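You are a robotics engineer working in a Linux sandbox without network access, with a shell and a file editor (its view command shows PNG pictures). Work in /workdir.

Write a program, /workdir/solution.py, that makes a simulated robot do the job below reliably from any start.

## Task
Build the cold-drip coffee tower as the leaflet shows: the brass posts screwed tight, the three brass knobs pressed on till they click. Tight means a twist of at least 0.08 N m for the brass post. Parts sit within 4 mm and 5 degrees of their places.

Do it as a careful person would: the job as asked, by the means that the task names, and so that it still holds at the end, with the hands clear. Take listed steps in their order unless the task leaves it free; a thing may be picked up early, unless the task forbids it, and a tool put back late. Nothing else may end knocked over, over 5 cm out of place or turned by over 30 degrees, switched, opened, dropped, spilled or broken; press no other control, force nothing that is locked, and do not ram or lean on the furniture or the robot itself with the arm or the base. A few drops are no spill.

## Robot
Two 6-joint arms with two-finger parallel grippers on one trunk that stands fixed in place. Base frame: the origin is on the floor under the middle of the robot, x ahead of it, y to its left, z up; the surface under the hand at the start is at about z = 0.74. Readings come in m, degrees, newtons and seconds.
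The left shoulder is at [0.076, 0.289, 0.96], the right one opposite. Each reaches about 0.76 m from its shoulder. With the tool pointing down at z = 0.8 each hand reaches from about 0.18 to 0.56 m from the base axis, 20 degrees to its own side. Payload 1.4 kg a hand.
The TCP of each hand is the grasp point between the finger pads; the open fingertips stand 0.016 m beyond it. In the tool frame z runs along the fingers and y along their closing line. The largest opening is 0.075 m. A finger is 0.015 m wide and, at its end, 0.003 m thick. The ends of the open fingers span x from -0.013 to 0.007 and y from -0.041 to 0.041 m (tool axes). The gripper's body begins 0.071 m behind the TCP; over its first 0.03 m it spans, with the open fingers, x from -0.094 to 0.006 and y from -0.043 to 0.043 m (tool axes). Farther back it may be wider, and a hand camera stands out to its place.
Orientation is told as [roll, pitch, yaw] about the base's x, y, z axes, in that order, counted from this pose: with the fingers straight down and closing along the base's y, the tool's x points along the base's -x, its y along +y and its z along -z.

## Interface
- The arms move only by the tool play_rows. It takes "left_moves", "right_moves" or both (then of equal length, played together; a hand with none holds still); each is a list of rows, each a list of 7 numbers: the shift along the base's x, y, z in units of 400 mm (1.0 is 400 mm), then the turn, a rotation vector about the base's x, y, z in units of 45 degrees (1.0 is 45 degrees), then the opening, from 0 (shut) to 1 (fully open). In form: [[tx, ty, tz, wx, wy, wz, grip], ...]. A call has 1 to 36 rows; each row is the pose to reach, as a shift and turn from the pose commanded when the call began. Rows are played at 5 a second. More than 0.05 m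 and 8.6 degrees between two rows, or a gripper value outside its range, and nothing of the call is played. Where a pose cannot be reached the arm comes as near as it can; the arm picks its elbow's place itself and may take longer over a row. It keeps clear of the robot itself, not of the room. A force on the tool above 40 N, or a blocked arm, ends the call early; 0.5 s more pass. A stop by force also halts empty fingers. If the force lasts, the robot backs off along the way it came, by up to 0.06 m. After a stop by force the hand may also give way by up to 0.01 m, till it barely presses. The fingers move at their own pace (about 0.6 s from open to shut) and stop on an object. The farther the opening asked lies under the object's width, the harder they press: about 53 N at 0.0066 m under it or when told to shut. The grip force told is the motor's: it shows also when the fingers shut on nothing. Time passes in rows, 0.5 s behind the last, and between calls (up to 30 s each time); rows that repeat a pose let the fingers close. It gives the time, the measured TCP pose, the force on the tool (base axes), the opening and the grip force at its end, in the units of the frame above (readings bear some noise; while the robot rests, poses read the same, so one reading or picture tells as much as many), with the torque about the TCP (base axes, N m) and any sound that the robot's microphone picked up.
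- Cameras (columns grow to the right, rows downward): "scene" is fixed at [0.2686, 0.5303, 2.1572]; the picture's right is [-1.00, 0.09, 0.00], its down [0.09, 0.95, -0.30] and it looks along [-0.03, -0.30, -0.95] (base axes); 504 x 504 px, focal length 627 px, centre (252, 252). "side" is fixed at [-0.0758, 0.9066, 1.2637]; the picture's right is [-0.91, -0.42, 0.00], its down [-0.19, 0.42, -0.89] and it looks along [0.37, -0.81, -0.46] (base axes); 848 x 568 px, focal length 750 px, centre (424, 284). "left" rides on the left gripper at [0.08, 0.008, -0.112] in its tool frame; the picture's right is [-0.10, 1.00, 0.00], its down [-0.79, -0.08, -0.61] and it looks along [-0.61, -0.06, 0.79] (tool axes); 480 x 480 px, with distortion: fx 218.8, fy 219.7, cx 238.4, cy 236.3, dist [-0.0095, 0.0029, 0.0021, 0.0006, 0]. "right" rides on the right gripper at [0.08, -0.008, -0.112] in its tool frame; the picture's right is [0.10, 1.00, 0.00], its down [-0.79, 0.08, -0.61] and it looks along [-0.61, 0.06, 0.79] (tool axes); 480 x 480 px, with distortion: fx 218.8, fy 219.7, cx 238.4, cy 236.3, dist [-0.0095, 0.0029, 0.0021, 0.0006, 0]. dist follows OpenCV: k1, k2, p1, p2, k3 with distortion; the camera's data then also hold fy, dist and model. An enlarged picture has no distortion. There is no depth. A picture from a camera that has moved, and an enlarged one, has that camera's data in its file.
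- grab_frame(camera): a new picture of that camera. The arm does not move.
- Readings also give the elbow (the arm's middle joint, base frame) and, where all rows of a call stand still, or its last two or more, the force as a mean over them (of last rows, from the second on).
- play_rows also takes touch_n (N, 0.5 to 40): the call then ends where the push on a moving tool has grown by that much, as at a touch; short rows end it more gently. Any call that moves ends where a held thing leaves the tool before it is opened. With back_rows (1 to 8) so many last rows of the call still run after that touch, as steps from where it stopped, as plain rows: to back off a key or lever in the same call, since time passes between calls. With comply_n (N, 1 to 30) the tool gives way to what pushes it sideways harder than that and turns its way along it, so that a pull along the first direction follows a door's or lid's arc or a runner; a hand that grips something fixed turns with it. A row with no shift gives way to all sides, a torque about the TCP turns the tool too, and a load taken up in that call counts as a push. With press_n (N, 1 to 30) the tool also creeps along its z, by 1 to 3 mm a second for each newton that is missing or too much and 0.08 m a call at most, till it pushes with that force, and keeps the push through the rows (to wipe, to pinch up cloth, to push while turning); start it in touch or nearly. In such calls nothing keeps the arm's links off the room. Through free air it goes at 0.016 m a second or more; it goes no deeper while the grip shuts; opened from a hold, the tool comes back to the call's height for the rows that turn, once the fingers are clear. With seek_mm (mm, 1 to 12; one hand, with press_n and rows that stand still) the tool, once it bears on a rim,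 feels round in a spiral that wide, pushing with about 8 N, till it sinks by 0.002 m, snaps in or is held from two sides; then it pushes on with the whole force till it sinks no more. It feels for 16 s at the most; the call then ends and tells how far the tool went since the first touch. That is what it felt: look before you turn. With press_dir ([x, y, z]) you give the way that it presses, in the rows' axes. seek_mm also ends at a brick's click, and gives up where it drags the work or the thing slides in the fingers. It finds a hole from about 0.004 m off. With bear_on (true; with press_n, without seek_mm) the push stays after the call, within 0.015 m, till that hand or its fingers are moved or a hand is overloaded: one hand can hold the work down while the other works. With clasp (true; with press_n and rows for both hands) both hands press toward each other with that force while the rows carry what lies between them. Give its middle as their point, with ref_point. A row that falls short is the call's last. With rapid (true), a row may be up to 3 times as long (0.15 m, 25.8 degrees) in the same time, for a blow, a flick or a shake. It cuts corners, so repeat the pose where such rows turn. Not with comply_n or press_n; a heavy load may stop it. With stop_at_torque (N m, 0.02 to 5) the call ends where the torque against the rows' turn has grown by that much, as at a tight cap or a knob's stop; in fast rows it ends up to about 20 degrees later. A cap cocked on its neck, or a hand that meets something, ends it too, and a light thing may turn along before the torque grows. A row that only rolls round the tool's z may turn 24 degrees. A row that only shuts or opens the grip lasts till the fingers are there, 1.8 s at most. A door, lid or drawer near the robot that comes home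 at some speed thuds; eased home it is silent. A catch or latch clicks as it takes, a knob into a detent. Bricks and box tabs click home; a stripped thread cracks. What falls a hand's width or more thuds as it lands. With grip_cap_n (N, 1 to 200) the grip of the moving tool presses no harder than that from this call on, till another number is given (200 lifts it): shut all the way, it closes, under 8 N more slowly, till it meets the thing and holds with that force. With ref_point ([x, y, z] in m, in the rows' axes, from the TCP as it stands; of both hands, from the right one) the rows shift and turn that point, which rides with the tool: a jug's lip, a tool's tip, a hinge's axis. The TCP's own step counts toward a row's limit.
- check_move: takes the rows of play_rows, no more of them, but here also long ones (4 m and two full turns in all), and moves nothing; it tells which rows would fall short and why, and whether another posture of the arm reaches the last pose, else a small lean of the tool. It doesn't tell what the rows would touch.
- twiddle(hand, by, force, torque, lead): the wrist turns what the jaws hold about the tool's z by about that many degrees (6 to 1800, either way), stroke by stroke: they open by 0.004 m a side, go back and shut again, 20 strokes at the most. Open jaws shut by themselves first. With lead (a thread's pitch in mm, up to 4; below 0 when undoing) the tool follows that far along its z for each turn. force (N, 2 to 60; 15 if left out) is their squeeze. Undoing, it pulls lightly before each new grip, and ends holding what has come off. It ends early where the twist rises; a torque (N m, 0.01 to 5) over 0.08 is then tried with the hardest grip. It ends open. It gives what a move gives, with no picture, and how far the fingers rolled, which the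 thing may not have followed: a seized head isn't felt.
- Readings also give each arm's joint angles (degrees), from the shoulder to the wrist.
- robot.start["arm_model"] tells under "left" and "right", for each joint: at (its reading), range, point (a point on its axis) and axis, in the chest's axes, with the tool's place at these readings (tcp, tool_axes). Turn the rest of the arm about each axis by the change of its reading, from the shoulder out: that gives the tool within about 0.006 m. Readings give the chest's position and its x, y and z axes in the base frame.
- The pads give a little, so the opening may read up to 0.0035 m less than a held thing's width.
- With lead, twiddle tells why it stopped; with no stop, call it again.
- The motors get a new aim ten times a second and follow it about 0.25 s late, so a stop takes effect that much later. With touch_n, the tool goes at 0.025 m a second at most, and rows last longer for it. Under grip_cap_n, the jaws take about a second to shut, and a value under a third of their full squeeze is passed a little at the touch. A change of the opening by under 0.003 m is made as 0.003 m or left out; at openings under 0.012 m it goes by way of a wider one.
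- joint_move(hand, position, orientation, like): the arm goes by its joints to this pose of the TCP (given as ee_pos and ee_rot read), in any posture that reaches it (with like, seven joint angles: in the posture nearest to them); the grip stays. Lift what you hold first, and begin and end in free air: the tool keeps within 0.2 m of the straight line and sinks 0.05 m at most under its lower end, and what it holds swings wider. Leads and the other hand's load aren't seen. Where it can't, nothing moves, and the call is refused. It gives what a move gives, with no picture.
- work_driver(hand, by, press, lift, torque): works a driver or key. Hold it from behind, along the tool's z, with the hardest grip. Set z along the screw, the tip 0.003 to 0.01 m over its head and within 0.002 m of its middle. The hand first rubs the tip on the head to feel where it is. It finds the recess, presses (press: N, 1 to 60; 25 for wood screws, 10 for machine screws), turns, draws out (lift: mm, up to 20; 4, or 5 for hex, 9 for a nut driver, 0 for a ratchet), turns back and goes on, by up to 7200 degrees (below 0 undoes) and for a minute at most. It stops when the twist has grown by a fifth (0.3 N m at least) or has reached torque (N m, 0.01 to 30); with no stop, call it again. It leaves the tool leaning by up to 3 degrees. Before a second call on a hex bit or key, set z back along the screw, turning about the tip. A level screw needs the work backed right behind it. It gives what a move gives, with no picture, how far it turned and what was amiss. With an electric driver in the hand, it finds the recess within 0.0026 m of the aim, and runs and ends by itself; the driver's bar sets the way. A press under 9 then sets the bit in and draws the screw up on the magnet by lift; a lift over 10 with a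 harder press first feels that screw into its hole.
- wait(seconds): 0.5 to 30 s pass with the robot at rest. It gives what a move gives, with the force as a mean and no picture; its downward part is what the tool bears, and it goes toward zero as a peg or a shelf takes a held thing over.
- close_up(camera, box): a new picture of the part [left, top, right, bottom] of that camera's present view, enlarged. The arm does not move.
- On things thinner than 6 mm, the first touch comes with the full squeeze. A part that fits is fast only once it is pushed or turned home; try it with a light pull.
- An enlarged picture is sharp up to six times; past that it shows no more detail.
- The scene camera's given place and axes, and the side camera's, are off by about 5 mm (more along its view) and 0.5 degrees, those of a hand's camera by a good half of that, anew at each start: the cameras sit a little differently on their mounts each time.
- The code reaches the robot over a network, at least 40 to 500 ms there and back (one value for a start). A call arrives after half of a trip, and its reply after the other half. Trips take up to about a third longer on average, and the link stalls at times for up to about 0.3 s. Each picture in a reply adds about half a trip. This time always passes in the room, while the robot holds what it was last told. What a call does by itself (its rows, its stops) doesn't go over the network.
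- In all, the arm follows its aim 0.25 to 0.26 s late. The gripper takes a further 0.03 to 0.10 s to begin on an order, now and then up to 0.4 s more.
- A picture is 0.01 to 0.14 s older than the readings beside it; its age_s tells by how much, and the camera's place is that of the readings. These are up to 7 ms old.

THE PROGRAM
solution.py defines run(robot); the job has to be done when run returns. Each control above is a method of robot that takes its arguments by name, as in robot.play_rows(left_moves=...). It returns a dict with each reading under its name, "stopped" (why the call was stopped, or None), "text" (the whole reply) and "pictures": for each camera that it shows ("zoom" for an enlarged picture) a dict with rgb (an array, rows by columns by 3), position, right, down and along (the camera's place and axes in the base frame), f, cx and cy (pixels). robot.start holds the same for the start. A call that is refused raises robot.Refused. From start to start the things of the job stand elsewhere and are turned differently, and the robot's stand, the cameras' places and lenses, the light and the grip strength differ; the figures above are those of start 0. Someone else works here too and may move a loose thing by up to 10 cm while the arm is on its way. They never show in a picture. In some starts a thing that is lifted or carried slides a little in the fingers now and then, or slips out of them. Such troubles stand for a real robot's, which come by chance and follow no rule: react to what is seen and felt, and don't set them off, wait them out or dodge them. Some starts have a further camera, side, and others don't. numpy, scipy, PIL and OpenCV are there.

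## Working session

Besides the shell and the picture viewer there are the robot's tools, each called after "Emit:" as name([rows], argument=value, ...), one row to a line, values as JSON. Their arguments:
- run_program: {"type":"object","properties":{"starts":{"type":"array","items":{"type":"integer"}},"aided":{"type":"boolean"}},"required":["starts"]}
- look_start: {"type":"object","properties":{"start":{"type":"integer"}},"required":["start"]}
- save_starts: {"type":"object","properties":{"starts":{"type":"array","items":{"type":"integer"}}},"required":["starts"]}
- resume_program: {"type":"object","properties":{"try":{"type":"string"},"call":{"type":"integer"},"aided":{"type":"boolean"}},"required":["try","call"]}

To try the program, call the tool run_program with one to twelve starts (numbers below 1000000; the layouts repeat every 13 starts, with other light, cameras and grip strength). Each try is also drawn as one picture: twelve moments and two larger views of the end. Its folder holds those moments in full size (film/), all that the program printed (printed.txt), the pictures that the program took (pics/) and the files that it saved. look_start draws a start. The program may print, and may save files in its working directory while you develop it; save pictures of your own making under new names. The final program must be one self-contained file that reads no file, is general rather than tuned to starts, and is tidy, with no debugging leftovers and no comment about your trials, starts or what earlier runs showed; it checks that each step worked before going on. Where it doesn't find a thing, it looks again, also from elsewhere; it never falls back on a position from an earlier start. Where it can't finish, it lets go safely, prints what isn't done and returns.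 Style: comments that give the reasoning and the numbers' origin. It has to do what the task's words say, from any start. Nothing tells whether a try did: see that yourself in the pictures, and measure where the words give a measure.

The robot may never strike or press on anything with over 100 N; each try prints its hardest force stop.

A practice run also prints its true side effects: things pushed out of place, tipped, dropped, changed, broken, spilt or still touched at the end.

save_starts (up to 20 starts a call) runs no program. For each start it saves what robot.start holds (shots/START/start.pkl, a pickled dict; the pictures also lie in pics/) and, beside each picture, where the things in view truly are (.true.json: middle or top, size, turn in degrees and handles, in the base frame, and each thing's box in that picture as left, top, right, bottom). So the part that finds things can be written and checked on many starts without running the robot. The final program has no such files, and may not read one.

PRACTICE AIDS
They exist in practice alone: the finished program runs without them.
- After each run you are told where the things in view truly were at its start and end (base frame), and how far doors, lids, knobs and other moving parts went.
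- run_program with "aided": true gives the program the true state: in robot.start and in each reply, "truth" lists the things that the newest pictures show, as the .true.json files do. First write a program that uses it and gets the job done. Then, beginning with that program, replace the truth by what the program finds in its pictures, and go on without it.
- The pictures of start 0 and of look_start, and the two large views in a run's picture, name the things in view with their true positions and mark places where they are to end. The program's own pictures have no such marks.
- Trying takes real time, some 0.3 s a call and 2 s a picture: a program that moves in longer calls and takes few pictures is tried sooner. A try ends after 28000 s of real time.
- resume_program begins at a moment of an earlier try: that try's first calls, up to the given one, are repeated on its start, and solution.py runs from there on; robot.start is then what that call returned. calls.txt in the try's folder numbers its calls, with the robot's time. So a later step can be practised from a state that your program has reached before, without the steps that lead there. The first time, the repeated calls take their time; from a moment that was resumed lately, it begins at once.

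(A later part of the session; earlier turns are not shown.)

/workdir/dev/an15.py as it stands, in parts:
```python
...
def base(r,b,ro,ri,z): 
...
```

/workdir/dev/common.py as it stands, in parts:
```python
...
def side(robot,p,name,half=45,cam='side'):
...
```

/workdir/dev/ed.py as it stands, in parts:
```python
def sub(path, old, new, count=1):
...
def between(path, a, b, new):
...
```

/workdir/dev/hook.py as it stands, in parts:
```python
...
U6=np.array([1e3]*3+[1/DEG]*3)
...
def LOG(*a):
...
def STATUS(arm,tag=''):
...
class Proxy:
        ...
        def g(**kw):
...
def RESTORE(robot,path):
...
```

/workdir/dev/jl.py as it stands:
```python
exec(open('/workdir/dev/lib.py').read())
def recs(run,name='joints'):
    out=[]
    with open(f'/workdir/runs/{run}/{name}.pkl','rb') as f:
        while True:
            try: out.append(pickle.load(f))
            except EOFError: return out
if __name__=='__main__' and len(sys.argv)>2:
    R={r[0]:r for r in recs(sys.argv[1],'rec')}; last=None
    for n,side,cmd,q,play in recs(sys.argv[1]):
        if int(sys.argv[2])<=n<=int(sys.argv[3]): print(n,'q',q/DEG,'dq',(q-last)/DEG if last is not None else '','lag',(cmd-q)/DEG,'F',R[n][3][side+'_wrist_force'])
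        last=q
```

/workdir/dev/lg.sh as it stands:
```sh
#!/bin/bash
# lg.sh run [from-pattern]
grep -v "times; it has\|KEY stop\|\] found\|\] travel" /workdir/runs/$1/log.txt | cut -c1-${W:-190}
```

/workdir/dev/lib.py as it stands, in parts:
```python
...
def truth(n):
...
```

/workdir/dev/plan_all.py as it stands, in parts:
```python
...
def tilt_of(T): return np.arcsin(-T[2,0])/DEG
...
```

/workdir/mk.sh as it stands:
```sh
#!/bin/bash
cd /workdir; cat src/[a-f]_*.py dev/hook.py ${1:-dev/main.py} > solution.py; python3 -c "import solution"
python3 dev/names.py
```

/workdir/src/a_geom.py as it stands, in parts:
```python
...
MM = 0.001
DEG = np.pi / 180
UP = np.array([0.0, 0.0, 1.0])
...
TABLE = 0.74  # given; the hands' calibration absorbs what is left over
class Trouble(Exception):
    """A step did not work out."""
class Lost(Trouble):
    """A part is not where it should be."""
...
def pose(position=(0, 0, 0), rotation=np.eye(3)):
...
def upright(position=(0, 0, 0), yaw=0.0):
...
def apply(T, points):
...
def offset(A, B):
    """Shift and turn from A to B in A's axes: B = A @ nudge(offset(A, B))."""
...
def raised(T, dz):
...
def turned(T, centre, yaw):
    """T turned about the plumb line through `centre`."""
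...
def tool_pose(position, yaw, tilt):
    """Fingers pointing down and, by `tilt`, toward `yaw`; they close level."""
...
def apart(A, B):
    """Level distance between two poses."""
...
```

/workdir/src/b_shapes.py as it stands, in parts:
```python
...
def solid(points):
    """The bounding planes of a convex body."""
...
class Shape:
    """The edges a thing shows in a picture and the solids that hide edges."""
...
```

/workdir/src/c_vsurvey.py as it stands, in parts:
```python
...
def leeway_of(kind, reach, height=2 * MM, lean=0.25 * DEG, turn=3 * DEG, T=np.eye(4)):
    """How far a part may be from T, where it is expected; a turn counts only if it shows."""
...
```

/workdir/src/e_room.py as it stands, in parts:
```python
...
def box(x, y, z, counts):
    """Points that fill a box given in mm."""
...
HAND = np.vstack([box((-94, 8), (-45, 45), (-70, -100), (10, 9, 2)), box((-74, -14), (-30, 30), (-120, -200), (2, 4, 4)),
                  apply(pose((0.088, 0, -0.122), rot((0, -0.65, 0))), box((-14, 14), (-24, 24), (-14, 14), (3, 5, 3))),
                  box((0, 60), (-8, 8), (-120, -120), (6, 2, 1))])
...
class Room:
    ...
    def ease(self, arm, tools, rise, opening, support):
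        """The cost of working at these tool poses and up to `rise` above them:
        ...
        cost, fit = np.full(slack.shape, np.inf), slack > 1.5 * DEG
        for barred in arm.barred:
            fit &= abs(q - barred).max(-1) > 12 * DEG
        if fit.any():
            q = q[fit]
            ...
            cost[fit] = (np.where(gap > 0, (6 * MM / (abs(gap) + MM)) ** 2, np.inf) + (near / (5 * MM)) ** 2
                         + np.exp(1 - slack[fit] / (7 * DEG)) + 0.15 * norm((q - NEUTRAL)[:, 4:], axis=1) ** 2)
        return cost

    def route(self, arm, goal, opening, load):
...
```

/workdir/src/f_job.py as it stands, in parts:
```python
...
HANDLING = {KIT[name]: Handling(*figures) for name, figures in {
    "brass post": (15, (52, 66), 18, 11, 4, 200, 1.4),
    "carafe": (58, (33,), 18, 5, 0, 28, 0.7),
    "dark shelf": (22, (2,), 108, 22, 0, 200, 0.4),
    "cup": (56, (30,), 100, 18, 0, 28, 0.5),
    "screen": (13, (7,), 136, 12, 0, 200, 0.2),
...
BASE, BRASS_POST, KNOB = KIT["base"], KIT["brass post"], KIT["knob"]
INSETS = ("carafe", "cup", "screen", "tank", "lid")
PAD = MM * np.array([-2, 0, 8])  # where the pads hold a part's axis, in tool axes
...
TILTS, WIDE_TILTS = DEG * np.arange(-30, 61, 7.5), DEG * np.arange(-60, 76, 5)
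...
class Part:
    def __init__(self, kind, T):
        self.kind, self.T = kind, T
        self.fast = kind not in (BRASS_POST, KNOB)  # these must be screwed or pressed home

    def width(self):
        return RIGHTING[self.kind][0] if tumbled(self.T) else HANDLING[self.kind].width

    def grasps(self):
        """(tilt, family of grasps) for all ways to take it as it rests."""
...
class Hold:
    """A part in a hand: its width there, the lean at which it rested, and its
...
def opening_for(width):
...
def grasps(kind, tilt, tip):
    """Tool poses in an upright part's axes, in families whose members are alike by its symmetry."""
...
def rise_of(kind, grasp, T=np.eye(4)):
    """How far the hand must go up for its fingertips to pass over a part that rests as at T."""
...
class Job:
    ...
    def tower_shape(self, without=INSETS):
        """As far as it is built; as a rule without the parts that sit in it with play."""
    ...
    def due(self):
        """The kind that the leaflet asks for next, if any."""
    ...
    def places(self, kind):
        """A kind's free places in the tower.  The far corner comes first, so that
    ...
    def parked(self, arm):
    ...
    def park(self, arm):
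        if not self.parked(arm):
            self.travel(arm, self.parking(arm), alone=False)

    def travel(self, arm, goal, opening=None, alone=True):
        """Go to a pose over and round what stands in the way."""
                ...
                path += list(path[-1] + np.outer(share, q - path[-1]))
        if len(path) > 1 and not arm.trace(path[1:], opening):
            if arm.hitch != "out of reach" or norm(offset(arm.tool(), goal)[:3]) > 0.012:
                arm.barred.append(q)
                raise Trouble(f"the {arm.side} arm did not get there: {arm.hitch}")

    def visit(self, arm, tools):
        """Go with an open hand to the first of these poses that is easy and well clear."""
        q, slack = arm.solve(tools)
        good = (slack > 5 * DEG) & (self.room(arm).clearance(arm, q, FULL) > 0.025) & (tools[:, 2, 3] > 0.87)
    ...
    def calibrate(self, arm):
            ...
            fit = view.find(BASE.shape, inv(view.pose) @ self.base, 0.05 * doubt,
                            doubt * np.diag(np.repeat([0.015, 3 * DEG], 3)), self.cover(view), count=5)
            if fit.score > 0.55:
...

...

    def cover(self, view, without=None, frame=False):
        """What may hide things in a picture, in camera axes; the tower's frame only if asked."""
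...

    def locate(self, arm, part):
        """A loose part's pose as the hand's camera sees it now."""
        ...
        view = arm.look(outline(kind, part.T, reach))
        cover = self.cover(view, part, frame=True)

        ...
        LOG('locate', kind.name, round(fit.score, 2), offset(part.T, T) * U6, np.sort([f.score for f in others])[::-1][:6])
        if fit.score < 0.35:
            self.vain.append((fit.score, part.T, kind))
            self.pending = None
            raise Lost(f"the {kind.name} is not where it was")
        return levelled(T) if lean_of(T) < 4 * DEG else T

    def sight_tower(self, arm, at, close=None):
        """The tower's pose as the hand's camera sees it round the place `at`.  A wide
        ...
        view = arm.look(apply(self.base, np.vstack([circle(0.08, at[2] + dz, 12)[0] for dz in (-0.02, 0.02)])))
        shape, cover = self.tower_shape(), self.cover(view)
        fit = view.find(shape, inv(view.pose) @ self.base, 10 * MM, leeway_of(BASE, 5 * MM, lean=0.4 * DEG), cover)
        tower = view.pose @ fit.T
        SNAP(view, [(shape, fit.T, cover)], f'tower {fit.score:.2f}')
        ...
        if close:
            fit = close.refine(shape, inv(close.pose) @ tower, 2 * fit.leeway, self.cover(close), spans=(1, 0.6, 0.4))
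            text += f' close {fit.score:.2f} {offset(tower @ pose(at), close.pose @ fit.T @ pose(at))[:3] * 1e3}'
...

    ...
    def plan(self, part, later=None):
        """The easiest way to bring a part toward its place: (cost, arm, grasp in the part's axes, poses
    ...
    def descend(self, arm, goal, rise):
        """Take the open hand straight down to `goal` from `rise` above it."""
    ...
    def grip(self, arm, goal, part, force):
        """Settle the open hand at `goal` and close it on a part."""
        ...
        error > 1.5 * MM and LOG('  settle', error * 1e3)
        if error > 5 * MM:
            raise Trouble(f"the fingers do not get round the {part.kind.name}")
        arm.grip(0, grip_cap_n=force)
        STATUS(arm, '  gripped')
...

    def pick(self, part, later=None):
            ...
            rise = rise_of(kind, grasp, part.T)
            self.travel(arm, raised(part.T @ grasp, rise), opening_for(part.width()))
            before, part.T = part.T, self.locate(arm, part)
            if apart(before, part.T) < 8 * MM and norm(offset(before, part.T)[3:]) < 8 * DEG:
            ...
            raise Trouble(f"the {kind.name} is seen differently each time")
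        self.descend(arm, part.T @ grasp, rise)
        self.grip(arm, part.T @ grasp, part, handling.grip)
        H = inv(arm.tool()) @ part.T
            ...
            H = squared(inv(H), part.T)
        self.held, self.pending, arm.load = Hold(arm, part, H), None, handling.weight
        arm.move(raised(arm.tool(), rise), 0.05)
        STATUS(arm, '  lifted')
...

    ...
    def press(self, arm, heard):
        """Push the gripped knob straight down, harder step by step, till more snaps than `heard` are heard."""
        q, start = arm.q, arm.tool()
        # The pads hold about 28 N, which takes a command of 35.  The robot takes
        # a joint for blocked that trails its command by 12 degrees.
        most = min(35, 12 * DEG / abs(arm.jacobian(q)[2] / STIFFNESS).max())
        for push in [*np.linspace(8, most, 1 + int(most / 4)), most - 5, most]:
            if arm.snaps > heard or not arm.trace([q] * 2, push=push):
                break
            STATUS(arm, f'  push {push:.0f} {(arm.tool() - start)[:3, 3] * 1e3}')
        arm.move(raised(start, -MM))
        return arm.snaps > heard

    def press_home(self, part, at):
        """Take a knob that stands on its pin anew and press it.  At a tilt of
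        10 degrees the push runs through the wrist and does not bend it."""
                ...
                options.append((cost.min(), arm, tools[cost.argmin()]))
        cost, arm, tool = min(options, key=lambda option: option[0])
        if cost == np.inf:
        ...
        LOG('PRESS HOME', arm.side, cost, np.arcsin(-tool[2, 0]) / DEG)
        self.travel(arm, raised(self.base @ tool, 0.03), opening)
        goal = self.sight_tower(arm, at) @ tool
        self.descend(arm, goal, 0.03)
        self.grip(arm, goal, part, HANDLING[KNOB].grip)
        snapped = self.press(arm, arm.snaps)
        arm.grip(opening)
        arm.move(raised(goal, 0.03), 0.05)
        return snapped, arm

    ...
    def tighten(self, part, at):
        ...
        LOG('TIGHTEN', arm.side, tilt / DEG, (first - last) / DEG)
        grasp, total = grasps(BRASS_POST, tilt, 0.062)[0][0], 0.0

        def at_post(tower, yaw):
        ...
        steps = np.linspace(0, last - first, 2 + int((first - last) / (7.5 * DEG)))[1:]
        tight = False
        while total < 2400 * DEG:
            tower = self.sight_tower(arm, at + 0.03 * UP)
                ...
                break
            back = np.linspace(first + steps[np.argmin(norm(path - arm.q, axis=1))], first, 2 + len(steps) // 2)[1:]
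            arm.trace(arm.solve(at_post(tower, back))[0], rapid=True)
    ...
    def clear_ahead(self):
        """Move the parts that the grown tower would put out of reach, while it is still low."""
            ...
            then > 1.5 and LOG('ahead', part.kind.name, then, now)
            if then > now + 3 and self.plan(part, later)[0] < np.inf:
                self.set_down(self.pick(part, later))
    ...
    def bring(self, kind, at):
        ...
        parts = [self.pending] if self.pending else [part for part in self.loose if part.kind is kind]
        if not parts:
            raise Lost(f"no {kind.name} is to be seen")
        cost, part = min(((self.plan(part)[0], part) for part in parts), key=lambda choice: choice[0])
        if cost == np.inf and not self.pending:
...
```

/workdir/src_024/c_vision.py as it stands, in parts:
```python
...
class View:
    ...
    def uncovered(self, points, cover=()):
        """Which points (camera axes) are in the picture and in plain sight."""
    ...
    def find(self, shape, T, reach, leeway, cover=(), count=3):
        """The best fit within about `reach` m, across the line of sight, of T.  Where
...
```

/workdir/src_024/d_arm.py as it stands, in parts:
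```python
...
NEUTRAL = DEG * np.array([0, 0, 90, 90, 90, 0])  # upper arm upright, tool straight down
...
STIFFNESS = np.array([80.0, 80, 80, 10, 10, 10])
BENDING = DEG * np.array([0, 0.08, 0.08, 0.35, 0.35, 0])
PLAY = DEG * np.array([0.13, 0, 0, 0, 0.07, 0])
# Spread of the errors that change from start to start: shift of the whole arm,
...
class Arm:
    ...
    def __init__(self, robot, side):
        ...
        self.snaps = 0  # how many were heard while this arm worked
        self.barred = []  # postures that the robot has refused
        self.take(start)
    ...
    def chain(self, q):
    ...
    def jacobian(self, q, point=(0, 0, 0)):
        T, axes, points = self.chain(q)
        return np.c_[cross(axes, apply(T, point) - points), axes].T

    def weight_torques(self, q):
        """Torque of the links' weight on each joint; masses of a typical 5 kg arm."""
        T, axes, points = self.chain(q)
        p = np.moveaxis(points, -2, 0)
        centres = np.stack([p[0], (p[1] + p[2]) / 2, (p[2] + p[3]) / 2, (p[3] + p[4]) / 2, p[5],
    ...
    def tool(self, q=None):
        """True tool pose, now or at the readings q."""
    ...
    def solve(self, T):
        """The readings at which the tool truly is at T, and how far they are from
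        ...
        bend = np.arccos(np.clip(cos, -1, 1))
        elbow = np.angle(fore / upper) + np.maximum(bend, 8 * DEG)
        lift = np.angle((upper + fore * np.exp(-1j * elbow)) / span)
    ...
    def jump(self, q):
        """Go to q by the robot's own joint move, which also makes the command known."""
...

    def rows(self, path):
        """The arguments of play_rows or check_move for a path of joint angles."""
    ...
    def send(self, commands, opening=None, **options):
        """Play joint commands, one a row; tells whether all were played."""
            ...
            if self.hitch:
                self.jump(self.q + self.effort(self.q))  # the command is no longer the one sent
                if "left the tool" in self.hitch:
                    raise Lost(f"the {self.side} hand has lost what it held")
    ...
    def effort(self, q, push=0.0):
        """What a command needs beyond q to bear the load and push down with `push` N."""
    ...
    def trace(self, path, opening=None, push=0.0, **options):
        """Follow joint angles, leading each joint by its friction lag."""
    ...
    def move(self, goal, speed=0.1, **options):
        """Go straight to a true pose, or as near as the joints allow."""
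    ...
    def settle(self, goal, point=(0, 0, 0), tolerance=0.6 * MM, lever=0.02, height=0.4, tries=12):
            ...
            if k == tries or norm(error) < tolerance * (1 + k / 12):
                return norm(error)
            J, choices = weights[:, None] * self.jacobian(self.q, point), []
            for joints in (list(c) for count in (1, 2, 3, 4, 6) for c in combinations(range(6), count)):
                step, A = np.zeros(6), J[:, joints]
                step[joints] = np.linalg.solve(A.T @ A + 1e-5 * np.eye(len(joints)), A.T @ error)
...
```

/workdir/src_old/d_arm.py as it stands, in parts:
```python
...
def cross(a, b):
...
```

```bash
cd /workdir; cat dev/m_rep.py | head -30; cat > dev/an69.py <<'E'
exec(open('/workdir/dev/jl.py').read().split("if __name__")[0])
def selfgap(a,q):
    T,ax,p=a.chain(q); c=apply(T,(0.088,0,-0.122)); A,B=p[...,2,:],p[...,3,:]
    t=np.clip(((c-A)*(B-A)).sum(-1)/((B-A)**2).sum(-1),0,1); return norm(c-A-t[...,None]*(B-A),axis=-1),t
job=RESTORE(None,_g.glob('runs/026_start67/ck01_*')[0])
for d in sorted(_g.glob('runs/026_start*')):
    R=recs(d[5:]); q=np.array([r[3] for r in R]); g,t=selfgap(job.arms[0],q); k=g.argmin()
    print(d[-2:],'%.0f t%.2f'%(g[k]*1e3,t[k]),R[k][0],q[k]/DEG,(R[k][2]-q[k])/DEG)
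print(job.arms[0].limits/DEG)
for q in ([0,30,80,83,63,-72],[0,30,80,83,117,-72],[0,30,80,90,90,0],[0,30,80,120,90,0],[0,30,80,150,90,0]): print(q,selfgap(job.arms[0],DEG*np.array(q)))
E
python3 dev/an69.py; python3 dev/jl.py 026_start67 316 322 | sed 's/dq.*lag/lag/';  python3 dev/jl.py 026_start67 322 400 | sed 's/dq.*lag/lag/' | head -8
```

```text
def run(robot):
    R={}; f=open('/workdir/runs/026_start67/rec.pkl','rb'); out=open('out.txt','w')
    while True:
        try: r=pickle.load(f); R[r[0]]=r
        except EOFError: break
    for n in (317,None,321,322):
        r=robot.play_rows(**R[n][2]) if n else robot.wait(seconds=1)
        print(n,[l for l in r['text'].split('\n') if not l.startswith(('right','chest'))],file=out)
        if n==317:
            for c in ('scene','left'): robot.grab_frame(camera=c)
65 103 t0.43 312 [ 4.96  8.87 84.99 82.82 88.56  3.11] [ 0.27  0.28 -0.23  0.1   0.27  0.3 ]
66 99 t0.42 943 [45.33 41.21 15.99 84.27 91.29 -0.3 ] [ 0.21 -1.58  4.34 -1.64  0.12  0.07]
67 111 t0.45 142 [-81.64  -4.89 107.3   79.59  89.63  -2.81] [-0.37  0.5   0.31  0.25 -0.13 -0.18]
68 104 t0.43 109 [16.18 12.23 86.8  82.17 89.21  3.7 ] [ 0.32  0.33 -0.45 -0.01  0.21  0.29]
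69 100 t0.87 950 [-34.63  70.58  62.41  52.34  27.91  78.42] [ 0.04 -0.16  0.05 -0.18  0.21 -0.01]
70 90 t0.39 1015 [36.17 37.63 19.49 87.76 94.38  3.41] [-0.05  0.18  0.59  6.57 -0.01  0.04]
71 101 t0.42 994 [35.84 21.35 47.4  83.66 91.38  3.31] [ 0.02  0.96 -1.31  0.86 -0.01  0.11]
72 105 t0.43 109 [15.6  10.09 83.91 82.01 89.6   4.5 ] [ 0.21  0.79 -0.86  0.23  0.17 -0.31]
73 96 t0.41 1140 [30.53 42.28 18.31 85.53 86.99 -2.8 ] [ 0.14 -1.93  3.31 -1.47  0.07  0.17]
74 104 t0.43 73 [14.46  8.53 85.8  82.27 89.12 -1.41] [ 0.29  0.4  -0.55  0.32 -0.04  0.2 ]
75 103 t0.43 590 [ 2.07  9.98 83.43 82.74 92.06 -0.49] [ 0.04  0.76 -0.73  0.13  0.2  -0.18]
76 101 t0.42 103 [17.43  8.85 85.2  83.25 91.28  1.6 ] [ 0.27  0.26 -0.28 -0.12  0.3   0.  ]
[[-148.  -88.    2.  -88.    2. -118.]
 [ 173.  118.  175.   88.  178.  118.]]
[0, 30, 80, 83, 63, -72] (0.18840951435381587, 0.7598835966956157)
[0, 30, 80, 83, 117, -72] (0.1416610192157913, 0.8130230830006681)
[0, 30, 80, 90, 90, 0] (0.0835410062593427, 0.379934630647145)
[0, 30, 80, 120, 90, 0] (0.005858516643097105, 0.2974189269688482)
[0, 30, 80, 150, 90, 0] (0.09368825474217511, 0.4031592544266394)
316 q [ 32.16  60.06  45.92  61.55  62.81 -71.59] lag [-0.03 -0.41  0.36 -0.15 -0.02 -0.01] F [3.6, -2.6, -0.3]
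317 q [ 32.12  65.27  20.91  74.94  62.79 -71.69] lag [0.04 0.59 0.33 6.48 0.02 0.1 ] F [-5.5, 3.9, -2.3]
321 q [ 32.07  60.91  29.32  72.62  62.71 -71.5 ] lag [ 0.11  1.06 -8.08 10.89  0.15 -0.07] F [10.0, -5.6, 1.2]
322 q [-13.32  21.52  77.8   64.89  77.31 -42.4 ] lag [-73.01 -28.9   30.41  10.79  13.76  36.98] F [4.6, 0.9, 1.0]
322 q [-13.32  21.52  77.8   64.89  77.31 -42.4 ] lag [-73.01 -28.9   30.41  10.79  13.76  36.98] F [4.6, 0.9, 1.0]
332 q [ 7.4   6.94 89.84 75.59 95.2   4.4 ] lag [-4.18 -2.82 -0.06  3.99 -4.87 -2.46] F [-3.0, 0.6, -2.6]
345 q [-27.7  -12.73  91.59  67.21  97.5    2.2 ] lag [-8.99 -0.3  -4.27  4.77 -8.92 -4.86] F [2.8, -1.0, 2.3]
353 q [29.33 -9.68 89.98 67.57 98.18  5.41] lag [-3.34 -2.49 -2.59  5.59 -6.28 -1.09] F [1.3, 1.5, 0.9]
361 q [-77.81  -9.57 113.99  71.66  94.91  -0.1 ] lag [-8.52  3.22 -5.78  4.02 -4.61 -6.04] F [2.3, 1.8, 2.0]
362 q [ 0.66  7.61 91.9  78.89 89.02 -2.11] lag [ 0.88  0.45 -0.66 -0.01  0.44  1.2 ] F [-3.8, -0.4, -2.0]
377 q [-35.48  -8.8   86.27  75.68  88.99  -3.2 ] lag [ 0.22 -0.76 -0.35 -0.27  0.01  0.59] F [1.5, 0.2, -1.7]
385 q [ 21.31 -10.24  87.48  76.41  89.7   -1.5 ] lag [ 0.78 -0.21  0.19  0.26  0.51  1.15] F [1.4, 0.2, 2.3]
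```

```bash
cd /workdir; cat > dev/an69.py <<'E'
exec(open('/workdir/dev/jl.py').read().split("if __name__")[0])
def selfgap(a,q):
    T,ax,p=a.chain(q); c=apply(T,HAND); A,B=p[...,2,None,:],p[...,3,None,:]
    t=np.clip(((c-A)*(B-A)).sum(-1)/((B-A)**2).sum(-1),0,1); d=norm(c-A-t[...,None]*(B-A),axis=-1); return d.min(-1),HAND[d.argmin(-1)]*1e3
job=RESTORE(None,_g.glob('runs/026_start67/ck01_*')[0])
for q in ([0,30,80,83,63,-72],[0,30,80,75,63,-72],[0,30,80,83,117,-72],[0,30,80,88,90,0],[0,30,80,88,90,90],[0,30,80,88,90,-110]): print(q,selfgap(job.arms[0],DEG*np.array(q)))
for d in sorted(_g.glob('runs/02[46]_start*')):
    R=recs(d[5:]); q=np.array([r[3] for r in R]); c=np.array([r[2] for r in R]); m=(q[:,3]>72*DEG)&(abs(q[:,5])>45*DEG)
    if m.any():
        k=np.flatnonzero(m)[q[m,3].argmax()]; print(d[-2:],m.sum(),R[k][0],q[k]/DEG,(c-q)[k]/DEG)
E
python3 dev/an69.py; cat runs/028_start67/out.txt | cut -c1-600; ls runs/028_start67/pics
```

```text
[0, 30, 80, 83, 63, -72] (0.030531174905611334, array([ -74.,  -30., -200.]))
[0, 30, 80, 75, 63, -72] (0.03232562039336436, array([ -74.,  -10., -200.]))
[0, 30, 80, 83, 117, -72] (0.030585697125274057, array([ -14.,  -30., -200.]))
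[0, 30, 80, 88, 90, 0] (0.034820588676300446, array([ -14.,  -10., -200.]))
[0, 30, 80, 88, 90, 90] (0.04482032220911762, array([ -74.,   30., -200.]))
[0, 30, 80, 88, 90, -110] (0.036343509715320556, array([ -74.,  -30., -200.]))
52 5 432 [ -0.07  16.43  85.74  78.62  85.18 -57.5 ] [-78.05 -22.18  21.72  -1.18   4.36  62.01]
53 5 172 [30.63 52.34 44.89 83.55 98.49 99.41] [ 0.1   0.79 -0.5  -0.37  0.34 -0.08]
54 8 325 [-13.35  15.19  86.1   81.91  85.57 -63.79] [ 42.26  26.5  -21.44  -4.45  -3.11 -46.67]
55 15 427 [34.52 54.63 41.4  84.78 97.09 88.6 ] [ 0.14  0.6  -0.3  -0.48  0.31 -0.05]
56 12 287 [ -9.51  14.89  85.1   79.3   82.91 -67.  ] [ 53.17  28.57 -23.66  -4.5   -3.25 -43.89]
58 9 281 [ 41.4   40.29  66.61  76.72  96.7  108.  ] [-0.13 -1.13  0.01 -0.31  0.1  -0.48]
59 3 31 [ 40.57  62.5   32.21  80.21  57.91 -73.8 ] [-0.38  0.48 -0.13 -0.11 -0.74 -0.57]
60 10 420 [ 29.49  60.53  30.77  85.11  69.2  -70.9 ] [ 0.09  1.62 -2.61  1.24  0.   -0.  ]
61 9 491 [ 27.23  65.05  21.85  85.36  60.22 -76.21] [ 0.02  1.23 -1.5   0.83 -0.    0.02]
62 13 354 [ 14.46  46.79  55.48  82.88  99.02 108.6 ] [ 0.37  1.02 -0.82 -0.32  0.42  0.47]
63 6 241 [ 20.95  51.58  48.29  84.3   81.48 -82.6 ] [-0.01  0.47 -0.6   0.24  0.04  0.1 ]
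64 8 302 [ 32.48  59.07  32.26  85.17 105.21  71.  ] [ 0.16  0.6   0.01 -0.17 -0.02  0.1 ]
65 4 18 [54.12 54.7  45.76 75.65 92.69 50.41] [-0.25  0.4  -0.23  0.03  0.43  0.67]
66 5 179 [30.41 52.2  45.19 83.28 98.5  99.8 ] [ 0.26  1.07 -0.88 -0.02  0.37  0.23]
67 11 305 [ 41.87  61.27  26.02  79.06 118.91  75.99] [ 0.03  0.    1.28 -0.4  -0.01  0.01]
68 9 551 [34.52 61.48 28.58 86.98 94.19 46.7 ] [ 0.04 -0.08  1.02 -0.85  0.02 -0.01]
69 8 293 [ -8.32  14.9   85.58  78.88  82.81 -67.1 ] [ 52.37  28.32 -23.79  -4.05  -3.22 -44.76]
70 9 282 [ 37.22  48.03  53.49  84.87  97.59 103.1 ] [ 0.31  0.4  -0.05 -0.39  0.35  0.24]
71 8 279 [ 41.68  39.8   67.59  76.59  97.11 110.5 ] [-0.13 -1.03 -0.42  0.33  0.37 -0.13]
72 3 31 [ 33.84  63.12  33.71  81.6   47.09 -82.3 ] [-0.12  0.11  0.45 -0.57 -0.67 -0.09]
73 5 492 [-11.41  15.37  85.48  84.41  84.01 -66.2 ] [ 44.5   27.41 -22.3   -4.85  -3.1  -46.04]
74 7 524 [-14.83  17.15  81.4   81.86  86.81 -68.41] [ 44.66  31.62 -29.22  -2.12  -3.33 -43.  ]
75 8 288 [ 20.66  67.44  17.42  85.9   64.01 -60.2 ] [-0.12 -2.73  3.38 -1.52  0.01  0.01]
76 4 167 [16.89 50.76 49.01 84.57 97.2  84.  ] [ 0.2   0.76 -0.71 -0.38  0.37  0.08]
317 ['time: 524.9', 'left_ee_pos: [0.5079, -0.0268, 0.9137]', 'left_ee_rot: [9.0, -30.4, -110.3]', 'left_wrist_force: [-9.1, 4.7, -2.8]', 'left_moment: [-0.23, -0.38, -0.03]', 'left_width: 0.0298', 'left_grip_force: 0.0', 'left_joint angles: [32.1, 62.6, 0.0, 25.7, 75.0, 62.8, -71.7]', 'left_elbow: [0.2749, 0.1652, 1.081]', "left joints allow a turn about the tool's z of: [40.0, 0.0]"]
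None ['time: 527.2', 'left_ee_pos: [0.5132, -0.0305, 0.9095]', 'left_ee_rot: [10.0, -30.5, -110.8]', 'left_wrist_force: [-8.1, 4.0, -3.6]', 'left_mean force: [-8.94, 4.85, -2.96]', 'left_moment: [-0.36, -0.54, -0.04]', 'left_width: 0.0298', 'left_grip_force: 0.1', 'left_joint angles: [32.1, 63.7, 0.0, 24.8, 74.0, 62.8, -71.7]', 'left_elbow: [0.2769, 0.163, 1.0769]']
321 ['time: 528.6', 'left_ee_pos: [0.5107, -0.0288, 0.869]', 'left_ee_rot: [5.7, -29.8, -108.6]', 'left_wrist_force: [8.7, -3.9, -0.7]', 'left_moment: [0.01, -0.02, -0.02]', 'left_width: 0.0298', 'left_grip_force: 0.1', 'left_joint angles: [32.1, 67.8, 0.0, 25.2, 73.1, 62.8, -71.6]', 'left_elbow: [0.2839, 0.1589, 1.0598]', "left joints allow a turn about the tool's z of: [40.0, 0.0]", 'stops so far: 1, the hardest at 40 N', 'stopped in row 4 (left hand): the force on the tool passed its limit at 40 N (the readings are from after the stop); the commanded pose is now the measured one']
322 ['time: 534.0', 'left_ee_pos: [0.4548, 0.3824, 0.942]', 'left_ee_rot: [-1.6, -19.2, -29.4]', 'left_wrist_force: [6.7, 1.2, 2.0]', 'left_moment: [-0.03, 0.04, -0.04]', 'left_width: 0.0298', 'left_grip_force: 0.0', 'left_joint angles: [-13.5, 24.1, 0.0, 83.2, 59.5, 75.8, -41.5]', 'left_elbow: [0.1839, 0.33, 1.2009]', "left joints allow a turn about the tool's z of: [70.0, -170.0]", 'stops so far: 1, the hardest at 40 N']
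359_scene.json
359_scene.png
360_left.json
360_left.png
```

```bash
cd /workdir; cp -r src src_026; cat dev/ed.py; cat > /tmp/e1.py <<'E'
exec(open('dev/ed.py').read())
# --- arm
sub('d_arm.py','''        T, axes, points = self.chain(q)
        return np.c_[cross(axes, apply(T, point) - points), axes].T
''','''        T, axes, points = self.chain(q)
        return np.concatenate([cross(axes, apply(T, point)[..., None, :] - points), axes], -1).swapaxes(-1, -2)

    def strength(self, q):
        """The hardest push (N) straight down that keeps all joints short of BLOCKED."""
        return BLOCKED / abs(self.jacobian(q)[..., 2, :] / STIFFNESS).max(-1)
''')
sub('d_arm.py','''PLAY = DEG *''','''BLOCKED = 11 * DEG  # the robot gives up on a joint that trails by a degree more
PLAY = DEG *''')
sub('d_arm.py','np.maximum(bend, 8 * DEG)','np.maximum(bend, 12 * DEG)')
sub('d_arm.py','# postures that the robot has refused','# postures that did not work out')
sub('d_arm.py','''                self.jump(self.q + self.effort(self.q))  # the command is no longer the one sent
''','''                self.relax()  # the command is no longer the one sent
''')
sub('d_arm.py','''    def rows(self, path):''','''    def relax(self):
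        """Command the arm to stay where it is.  Rows count from the robot's own command,
        which it alters near its body or at full stretch, at times without a word."""
        self.jump(self.q + self.effort(self.q))

    def astray(self):
        """Whether the hand, in free air, is farther from its command than friction explains."""
        shift, turn = norm(offset(*self.chain(np.array([self.q, self.command]))[0]).reshape(2, 3), axis=1)
        return shift > 0.02 or turn > 3.2 * DEG

    def rows(self, path):''')
sub('d_arm.py','''                return norm(error)
''','''                return norm(error)
            if k == 4 and norm(error) > 2.5 * MM:
                self.relax()
''')
# --- room
sub('e_room.py','''        for barred in arm.barred:
            fit &= abs(q - barred).max(-1) > 12 * DEG
''','')
sub('e_room.py','''+ 0.15 * norm((q - NEUTRAL)[:, 4:], axis=1) ** 2)
''','''+ 0.15 * norm((q - NEUTRAL)[:, 4:], axis=1) ** 2
                         + 8 * sum(abs(q - barred).max(-1) < 12 * DEG for barred in arm.barred))
''')
sub('e_room.py','''BALL = ''','''DECK = Shape()  # the platform as something that hides things
DECK.solids.append(solid(box((-200, 160), (-435, 435), (800, 862), (2, 2, 2))))
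BALL = ''')
# --- job
sub('f_job.py','''        self.fast = kind not in (BRASS_POST, KNOB)  # these must be screwed or pressed home
''','''        self.fast = kind not in (BRASS_POST, KNOB)  # these must be screwed or pressed home
        self.screwed = 0.0  # angle that it was turned by on its stud
        self.missed = False  # whether the last look for it in the tower failed
''')
sub('f_job.py','''        if len(path) > 1 and not arm.trace(path[1:], opening):
            if arm.hitch != "out of reach" or norm(offset(arm.tool(), goal)[:3]) > 0.012:
                arm.barred.append(q)
                raise Trouble(f"the {arm.side} arm did not get there: {arm.hitch}")
''','''        if len(path) > 1 and not arm.trace(path[1:], opening):
            if arm.hitch != "out of reach" or norm(offset(arm.tool(), goal)[:3]) > 0.012:
                arm.barred.append(q)
                raise Trouble(f"the {arm.side} arm did not get there: {arm.hitch}")
        elif arm.astray():
            LOG('!! ASTRAY', (arm.command - arm.q) / DEG)
            arm.jump(arm.command)
''')
between('f_job.py','    def cover(self, view','    def locate(self','''    def cover(self, camera, without=None, frame=False):
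        """What may hide things from a camera, in its axes; the tower's frame only if asked."""
        things = [(kind.bulk, T) for k, (kind, T) in enumerate(self.things(without))
                  if (frame or k >= len(self.built) or kind.name in INSETS) and apart(T, camera) < 0.4]
        return [(shape, inv(camera) @ T) for shape, T in [*things, (DECK, pose(self.shift))]]

    def viewpoint(self, arm, part, tool):
        """`tool` if the hand's camera sees enough of a part from there, else an easy pose that shows more."""
        def share(tool):
            camera = tool @ arm.mount
            return arm.lens.uncovered(apply(inv(camera) @ part.T, part.kind.hull),
                                      self.cover(camera, part, frame=True)).mean()
        seen = share(tool)
        seen < 0.8 and LOG('  share', seen)
        if seen > 0.5:
            return tool
        centre = (part.T @ part.kind.centre)[:3, 3]
        tools = np.vstack([tool_pose(centre, YAWS[::2], tilt) @ pose(-back * UP)
                           for tilt in TILTS[::2] for back in (0.07, 0.13)])
        cost = self.room(arm).ease(arm, tools, 0.0, opening_for(part.width()), 0.0)
        return next((tools[k] for k in np.argsort(cost) if cost[k] < 3 and share(tools[k]) > seen + 0.4), tool)

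''')
sub('f_job.py','self.cover(view), count=5','self.cover(view.pose), count=5')
sub('f_job.py','cover = self.cover(view, part, frame=True)','cover = self.cover(view.pose, part, frame=True)')
sub('f_job.py','self.cover(close)','self.cover(close.pose)')
sub('f_job.py','''        shape, cover = self.tower_shape(), self.cover(view)
        fit = view.find(shape, inv(view.pose) @ self.base, 10 * MM, leeway_of(BASE, 5 * MM, lean=0.4 * DEG), cover)
''','''        shape, cover = self.tower_shape(), self.cover(view.pose)

        def fit_at(yaw, reach):
            return view.find(shape, inv(view.pose) @ self.base @ upright(yaw=yaw), reach,
                             leeway_of(BASE, reach / 2, lean=0.4 * DEG), cover)
        fit, usual = fit_at(0.0, 10 * MM), 0.7 - 0.012 * len(self.built)  # the taller, the more edges are faint
        if fit.score < usual:  # the base is loose, and may have turned or slid
            again = max((fit_at(yaw, 0.03) for yaw in DEG * np.arange(-15, 16, 5)), key=lambda other: other.score)
            LOG('  again', round(fit.score, 2), round(again.score, 2), offset(fit.T, again.T) * U6)
            fit = again if again.score > fit.score + 0.04 else fit
''')
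sub('f_job.py','''        if fit.score < 0.35:
            LOG('  tower', text)''','''        if fit.score < usual - 0.17:
            LOG('  tower', text)''')
sub('f_job.py','''        if error > 5 * MM:
            raise''','''        if error > 5 * MM:
            arm.barred.append(arm.q)
            raise''')
sub('f_job.py','''            self.travel(arm, raised(part.T @ grasp, rise), opening_for(part.width()))
            before, part.T''','''            above = raised(part.T @ grasp, rise)
            viewpoint = self.viewpoint(arm, part, above)
            self.travel(arm, viewpoint, opening_for(part.width()))
            before, part.T''')
sub('f_job.py','''        self.descend(arm, part.T @ grasp, rise)
        self.grip(arm, part.T @ grasp, part, handling.grip)''','''        if viewpoint is not above:
            self.travel(arm, raised(part.T @ grasp, rise))
        self.descend(arm, part.T @ grasp, rise)
        self.grip(arm, part.T @ grasp, part, handling.grip)''')
sub('f_job.py','''        self.held, self.pending, arm.load = Hold(arm, part, H), None, handling.weight
''','''        self.held, self.pending, part.screwed, arm.load = Hold(arm, part, H), None, 0.0, handling.weight
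''')
between('f_job.py','        q, start = arm.q, arm.tool()\n        # The pads','        arm.move(raised(start, -MM))','''        q, start = arm.q, arm.tool()
        for push in range(8, 37, 2):  # the pads hold about 28 N, which takes a command of 36
            if arm.snaps > heard or abs(arm.command - arm.q).max() > BLOCKED or not arm.trace([q] * 2, push=push):
                break
            STATUS(arm, f'  push {push:.0f} lag {abs(arm.command - arm.q).max() / DEG:.1f} {(arm.tool() - start)[:3, 3] * 1e3}')
''')
between('f_job.py','''        """Take a knob that stands on its pin anew''','        cost, arm, tool = min(options','''        """Take a knob that stands on its pin anew and press it, in a posture in which the
        soft wrist has a short lever, or two of its joints share it."""
        opening, options = opening_for(part.width()), []
        for arm in self.arms:
            room = self.room(arm, part)
            for tilt in DEG * np.arange(0, 61, 2.5):
                tools = pose(at) @ grasps(KNOB, tilt, 5 * MM)[0]
                weakness = np.maximum(34 - arm.strength(arm.solve(self.base @ tools)[0]), 0)
                cost = room.ease(arm, self.base @ tools, 0.025, opening, TABLE + at[2]) + weakness / 2 + tilt ** 2
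                options.append((cost.min(), arm, tools[cost.argmin()]))
''')
sub('f_job.py','''        self.travel(arm, raised(self.base @ tool, 0.03), opening)
        goal = self.sight_tower(arm, at) @ tool
        self.descend(arm, goal, 0.03)
        self.grip(arm, goal, part, HANDLING[KNOB].grip)
        snapped = self.press(arm, arm.snaps)
        arm.grip(opening)
        arm.move(raised(goal, 0.03), 0.05)
''','''        self.travel(arm, raised(self.base @ tool, 0.025), opening)
        goal = self.sight_tower(arm, at) @ tool
        self.descend(arm, goal, 0.025)
        self.grip(arm, goal, part, HANDLING[KNOB].grip)
        snapped = self.press(arm, arm.snaps)
        if not snapped:
            arm.barred.append(arm.q)
        arm.grip(opening)
        arm.move(raised(goal, 0.025), 0.05)
''')
sub('f_job.py','''        if fit.score < 0.35:
            self.pending = None
            raise Lost(f"the {kind.name} is not seen in the tower")
''','''        again, part.missed = part.missed, fit.score < 0.35
        if part.missed:  # it is given up only after a second look
            self.pending = None if again else part
            raise (Lost if again else Trouble)(f"the {kind.name} is not seen in the tower")
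''')
sub('f_job.py','grasp, total = grasps(BRASS_POST, tilt, 0.062)[0][0], 0.0','grasp = grasps(BRASS_POST, tilt, 0.062)[0][0]')
between('f_job.py','        tight = False\n        while total','            arm.grip(opening)\n            if tight','''        tight, most = False, part.screwed + 2400 * DEG
        while part.screwed < most:
            tower = self.sight_tower(arm, at + 0.03 * UP)
            self.grip(arm, at_post(tower, first), part, 30)
            start, centre = arm.tool(), apply(arm.tool(), PAD)
            path = arm.solve(raised(turned(start, centre, steps), steps / (2 * np.pi) * MM))[0]
            # The thread has four turns.  Toward its end the twist is read every 30, then
            # every 15 degrees, as going on with a tight post would turn the loose base.
            size = 2 if part.screwed > 1250 * DEG else 4 if part.screwed > 950 * DEG else len(path)
            for k in range(0, len(path), size):
                arm.trace(path[k:k + size], push=1.0)
                part.screwed += abs(steps[0]) * len(path[k:k + size])
                STATUS(arm, f'  stroke {part.screwed / DEG:.0f} lag {(arm.command - arm.q) / DEG}')
                if arm.moment[2] > 0.15:
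                    break
            # Friction adds 0.08 N m to the reading, rarely 0.14.  So 0.18 in a second,
            # short turn with a firmer grip proves the 0.08 asked for.
            if arm.moment[2] > 0.13 or part.screwed > 1300 * DEG:
                arm.send([arm.command], grip_cap_n=45)
                arm.trace(arm.solve(turned(arm.tool(), centre, DEG * np.array([-2, -4])))[0], push=1.0)
                STATUS(arm, f'  proof lag {(arm.command - arm.q) / DEG}')
                tight = arm.moment[2] > 0.18
''')
sub('f_job.py','if then > now + 3 and','if then > max(now + 1.5, 2.2) and')
sub('f_job.py','''        if not parts:
            raise Lost''','''        if not parts:
            self.vain.clear()  # one of those places may have been right after all
            raise Lost''')
sub('f_job.py','''            if not self.parked(arm):
                if arm.opening == 0''','''            if not self.parked(arm):
                arm.relax()
                if arm.opening == 0''')
E
python3 /tmp/e1.py && ./mk.sh
```

```text
def sub(path, old, new, count=1):
    path='/workdir/src/'+path if '/' not in path else path
    s=open(path).read(); assert s.count(old)>=1,(path,old[:60]); open(path,'w').write(s.replace(old,new) if count==0 else s.replace(old,new,count))
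def between(path, a, b, new):
    path='/workdir/src/'+path if '/' not in path else path
    s=open(path).read(); i=s.index(a); j=s.index(b,i) if b else len(s); open(path,'w').write(s[:i]+new+s[j:])
attr? fit any 1099
```

```bash
cd /workdir; cat > /tmp/e2.py <<'E'
exec(open('dev/ed.py').read())
between('f_job.py',"            size = 2 if part.screwed","                STATUS(arm, f'  stroke",'''            done = 0
            while done < len(path):
                piece = path[done:][:2 if part.screwed > 1370 * DEG else 4 if part.screwed > 950 * DEG else None]
                arm.trace(piece, push=1.0)
                done, part.screwed = done + len(piece), part.screwed + abs(steps[0]) * len(piece)
''')
sub('f_job.py','steps[np.argmin(norm(path - arm.q, axis=1))]','steps[done - 1]')
E
python3 /tmp/e2.py && ./mk.sh; cat > dev/an44.py <<'E'
exec(open('/workdir/dev/plan_all.py').read().split("if __name__")[0])
for run in sys.argv[1:]:
    job=RESTORE(None,_g.glob(f'runs/{run}/ck01_*')[0]); out=[]; cur=[]; t0=time.time()
    LOG=lambda *a: a[0]=='  share' and out.append('sh%.2f'%a[1])
    def pick(part,later=None):
        cur[:]=[part]; pl=job.plan(part,later); out.append(f'AHEAD {part.kind.name} {part.T[:2,3]} {pl[0]:.1f}'); return pl[3]
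    def set_down(poses): cur[0].T=poses[0]; out.append(f'-> {poses[0][:2,3]}')
    job.pick,job.set_down=pick,set_down
    job.clear_ahead(); t1=time.time()
    while kind:=job.due():
        at=job.places(kind)[0]
        ps=[(job.plan(p),p) for p in job.loose if p.kind is kind]
        if ps:
            pl,p=min(ps,key=lambda x:x[0][0])
            if pl[0]<np.inf:
                ab=raised(p.T@pl[2],rise_of(kind,pl[2],p.T)); n=len(out); v=job.viewpoint(pl[1],p,ab)
                if len(out)>n: out[-1]+=kind.name[:2]+kind.name[-2:]+('' if v is ab else '>t%.0f'%tilt_of(v))
            job.loose.remove(p)
            (pl[0]>1.5) and out.append(f"{kind.name[:2]+kind.name[-2:]}:"+(f"{pl[1].side[0]}{tilt_of(pl[2]):.0f}/{pl[0]:.1f}{'' if pl[3] is None else 'STAGE'}" if pl[0]<np.inf else 'XXXX'))
        else: out.append('missing '+kind.name)
        job.built.append((kind,at))
    print(run[-2:],' '.join(out),'%.0fs+%.0fs'%(t1-t0,time.time()-t1),flush=True)
E
(python3 dev/an44.py 026_start{65,66,67,68,69,70} > /tmp/a.txt & python3 dev/an44.py 026_start{71,72,73,74,75,76} 024_start64 > /tmp/b.txt; wait); cat /tmp/a.txt /tmp/b.txt
```

```text
attr? fit any 1099
65 sh0.72scen blst:l-22/2.6 sh0.52blst blst:l-0/3.5STAGE blst:l-22/3.3 missing knob 9s+22s
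66 cafe:r45/3.2STAGE 8s+13s
67  9s+14s
68 sh0.79brst cafe:r52/3.2STAGE 9s+14s
69  9s+14s
70  9s+13s
71  10s+15s
72 sh0.59cafe knob:r22/1.5 10s+14s
73 cafe:r45/2.8STAGE 8s+13s
74 AHEAD knob [ 0.64 -0.02] 2.5 -> [0.42 0.08] 11s+13s
75 AHEAD cup [0.6  0.08] 2.0 -> [ 0.5  -0.02] cafe:r52/3.7STAGE knob:r52/1.7 knob:XXXX 10s+14s
76  9s+13s
64  9s+13s
```

```bash
cd /workdir; grep -a "found" runs/026_start75/log.txt | head -20 | cut -c1-110; grep -a "found knob\|SETBACK\|locate knob\|PICK knob" runs/026_start65/log.txt | cut -c1-120 | head -30; W=130 dev/lg.sh 024_start62 | tail -12; python3 -c "
exec(open('dev/lib.py').read())
print([(k,T[:2,3]) for k,T in truth(10) if k in('knob','base','cup')])"
```

```text
[10 4] found black post [433.86 366.74 799.  ] lean 0 yaw 0 [(0.63, False)]
[10 4] found base [480.73 112.06 754.5 ] lean 0 yaw 0 [(0.63, False)]
[10 4] found black post [429.11 314.97 799.  ] lean 0 yaw 0 [(0.63, False)]
[10 4] found black post [438.6  418.49 799.  ] lean 0 yaw 0 [(0.62, False)]
[10 4] found pale shelf [665.21 442.99 745.  ] lean 0 yaw 0 [(0.61, False)]
[10 4] found brass post [494.28 413.22 810.  ] lean 0 yaw 0 [(0.6, False)]
[10 4] found brass post [489.51 361.54 810.  ] lean 0 yaw 0 [(0.59, False)]
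[10 4] found brass post [484.72 309.72 810.  ] lean 0 yaw 0 [(0.56, False)]
[10 4] found knob [ 462.75 -194.85  750.  ] lean 0 yaw 0 [(0.54, False)]
[10 4] found knob [ 548.49 -238.29  750.  ] lean 0 yaw 0 [(0.52, False)]
[10 4] found lid [ 554.61 -131.07  755.  ] lean 0 yaw 0 [(0.52, False)]
[10 4] found dark shelf [659.18 236.41 745.  ] lean 0 yaw 0 [(0.51, False)]
[10 4] found screen [456.74 -85.3  750.5 ] lean 0 yaw 0 [(0.51, False)]
[10 4] found tank [ 458.61 -276.72  779.  ] lean 0 yaw 0 [(0.5, False)]
[10 4] found carafe [650.68 -64.48 774.5 ] lean 0 yaw 0 [(0.5, False)]
[10 4] found knob [713.75  99.91 750.  ] lean 0 yaw 0 [(0.47, False)]
[10 4] found cup [606.23  75.88 764.  ] lean 0 yaw 0 [(0.39, False)]
[137 176] found screen [455.38 -83.8  750.5 ] lean 0 yaw 0 [(1.17, True)]
[137 176] found lid [ 555.99 -130.49  755.  ] lean 0 yaw 0 [(1.14, True)]
[137 176] found knob [713.26  95.98 750.  ] lean 0 yaw 0 [(1.06, True)]
[10 3] found knob [ 349.68 -380.36  750.  ] lean 0 yaw 0 [(0.55, False)]
[10 3] found knob [ 193.27 -195.6   750.  ] lean 0 yaw 0 [(0.5, False)]
[10 3] found knob [335.87  56.37 750.  ] lean 0 yaw 0 [(0.46, False)]
[140 192] found knob [334.81  51.45 750.  ] lean 0 yaw 0 [(1.09, True)]
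[140 192] found knob [ 349.9  -381.03  750.  ] lean 0 yaw 0 [(0.86, True)]
[140 192] found knob [ 194.06 -196.81  750.  ] lean 0 yaw 0 [(0.85, True)]
[140 192] PICK knob right cost 2.86 tilt -15 [ 194.06 -196.81  740.  ] lean 0 to lean 0
[143 230] locate knob 0.14 [ 15.3  -12.51   0.18  -0.     0.    -0.  ] []
[143 230] !! SETBACK Lost('the knob is not where it was')
[216 287] found knob [335.9   56.35 750.  ] lean 0 yaw 0 [(0.96, False)]
[216 287] found knob [ 348.14 -381.48  750.  ] lean 0 yaw 0 [(0.83, True)]
[216 287] found knob [ 193.26 -195.61  750.  ] lean 0 yaw 0 [(0.37, False)]
[216 287] PICK knob right cost 3.08 tilt -15 [ 193.26 -195.61  740.  ] lean 0 to lean 0
[219 325] locate knob 0.13 [ 18.94 -11.11   0.25  -0.     0.     0.  ] []
[219 325] !! SETBACK Lost('the knob is not where it was')
[298 387] found knob [332.88  59.08 750.  ] lean 0 yaw 0 [(1.07, True)]
[298 387] found knob [ 350.91 -379.43  750.  ] lean 0 yaw 0 [(0.86, True)]
[298 387] found knob [ 194.47 -195.23  750.  ] lean 0 yaw 0 [(0.3, True)]
[298 387] PICK knob right cost 2.76 tilt -15 [ 194.47 -195.23  740.  ] lean 0 to lean 0
[301 426] locate knob 0.16 [ 20.59 -10.91   0.24   0.     0.     0.  ] []
[301 426] !! SETBACK Lost('the knob is not where it was')
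[378 483] found knob [337.2   52.51 750.  ] lean 0 yaw 0 [(1.05, True)]
[378 483] found knob [ 348.59 -381.62  750.  ] lean 0 yaw 0 [(0.83, True)]
[782 1184] !! SETBACK Lost('the cup is not where it was')
[864 1243] found knob [338.25  51.98 750.  ] lean 0 yaw 0 [(1.01, True)]
[864 1243] found knob [ 348.95 -381.1   750.  ] lean 0 yaw 0 [(0.87, True)]
[1077 1584] PICK knob right cost 0.21 tilt 22 [338.25  51.98 740.  ] lean 0 
[1082 1605] locate knob 0.59 [-1.97  3.22  0.96 -0.    0.   -0.  ] []
[1112 1636] PICK knob right cost 0.38 tilt 30 [ 348.95 -381.1   740.  ] lean 0 
[1115 1646] locate knob 0.56 [-4.49  1.19  0.03 -0.02  0.    0.  ] []
  File "solution.py", line 1811, in <lambda>
    self.persist(lambda: self.fit_part(kind, at), at)
                         ~~~~~~~~~~~~~^^^^^^^^^^
  File "solution.py", line 1744, in fit_part
    if not self.sits(self.bring(kind, at), at):
                     ~~~~~~~~~~^^^^^^^^^^
  File "solution.py", line 1716, in bring
    spot = self.pick(part, seat)
  File "solution.py", line 1488, in pick
    raise Trouble(f"no grasp of the {kind.name} suits both its places")
<run_path>.Trouble: no grasp of the knob suits both its places

[('base', array([0.49, 0.11])), ('cup', array([0.61, 0.07])), ('knob', array([ 0.55, -0.24])), ('knob', array([ 0.47, -0.2 ]))]
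```

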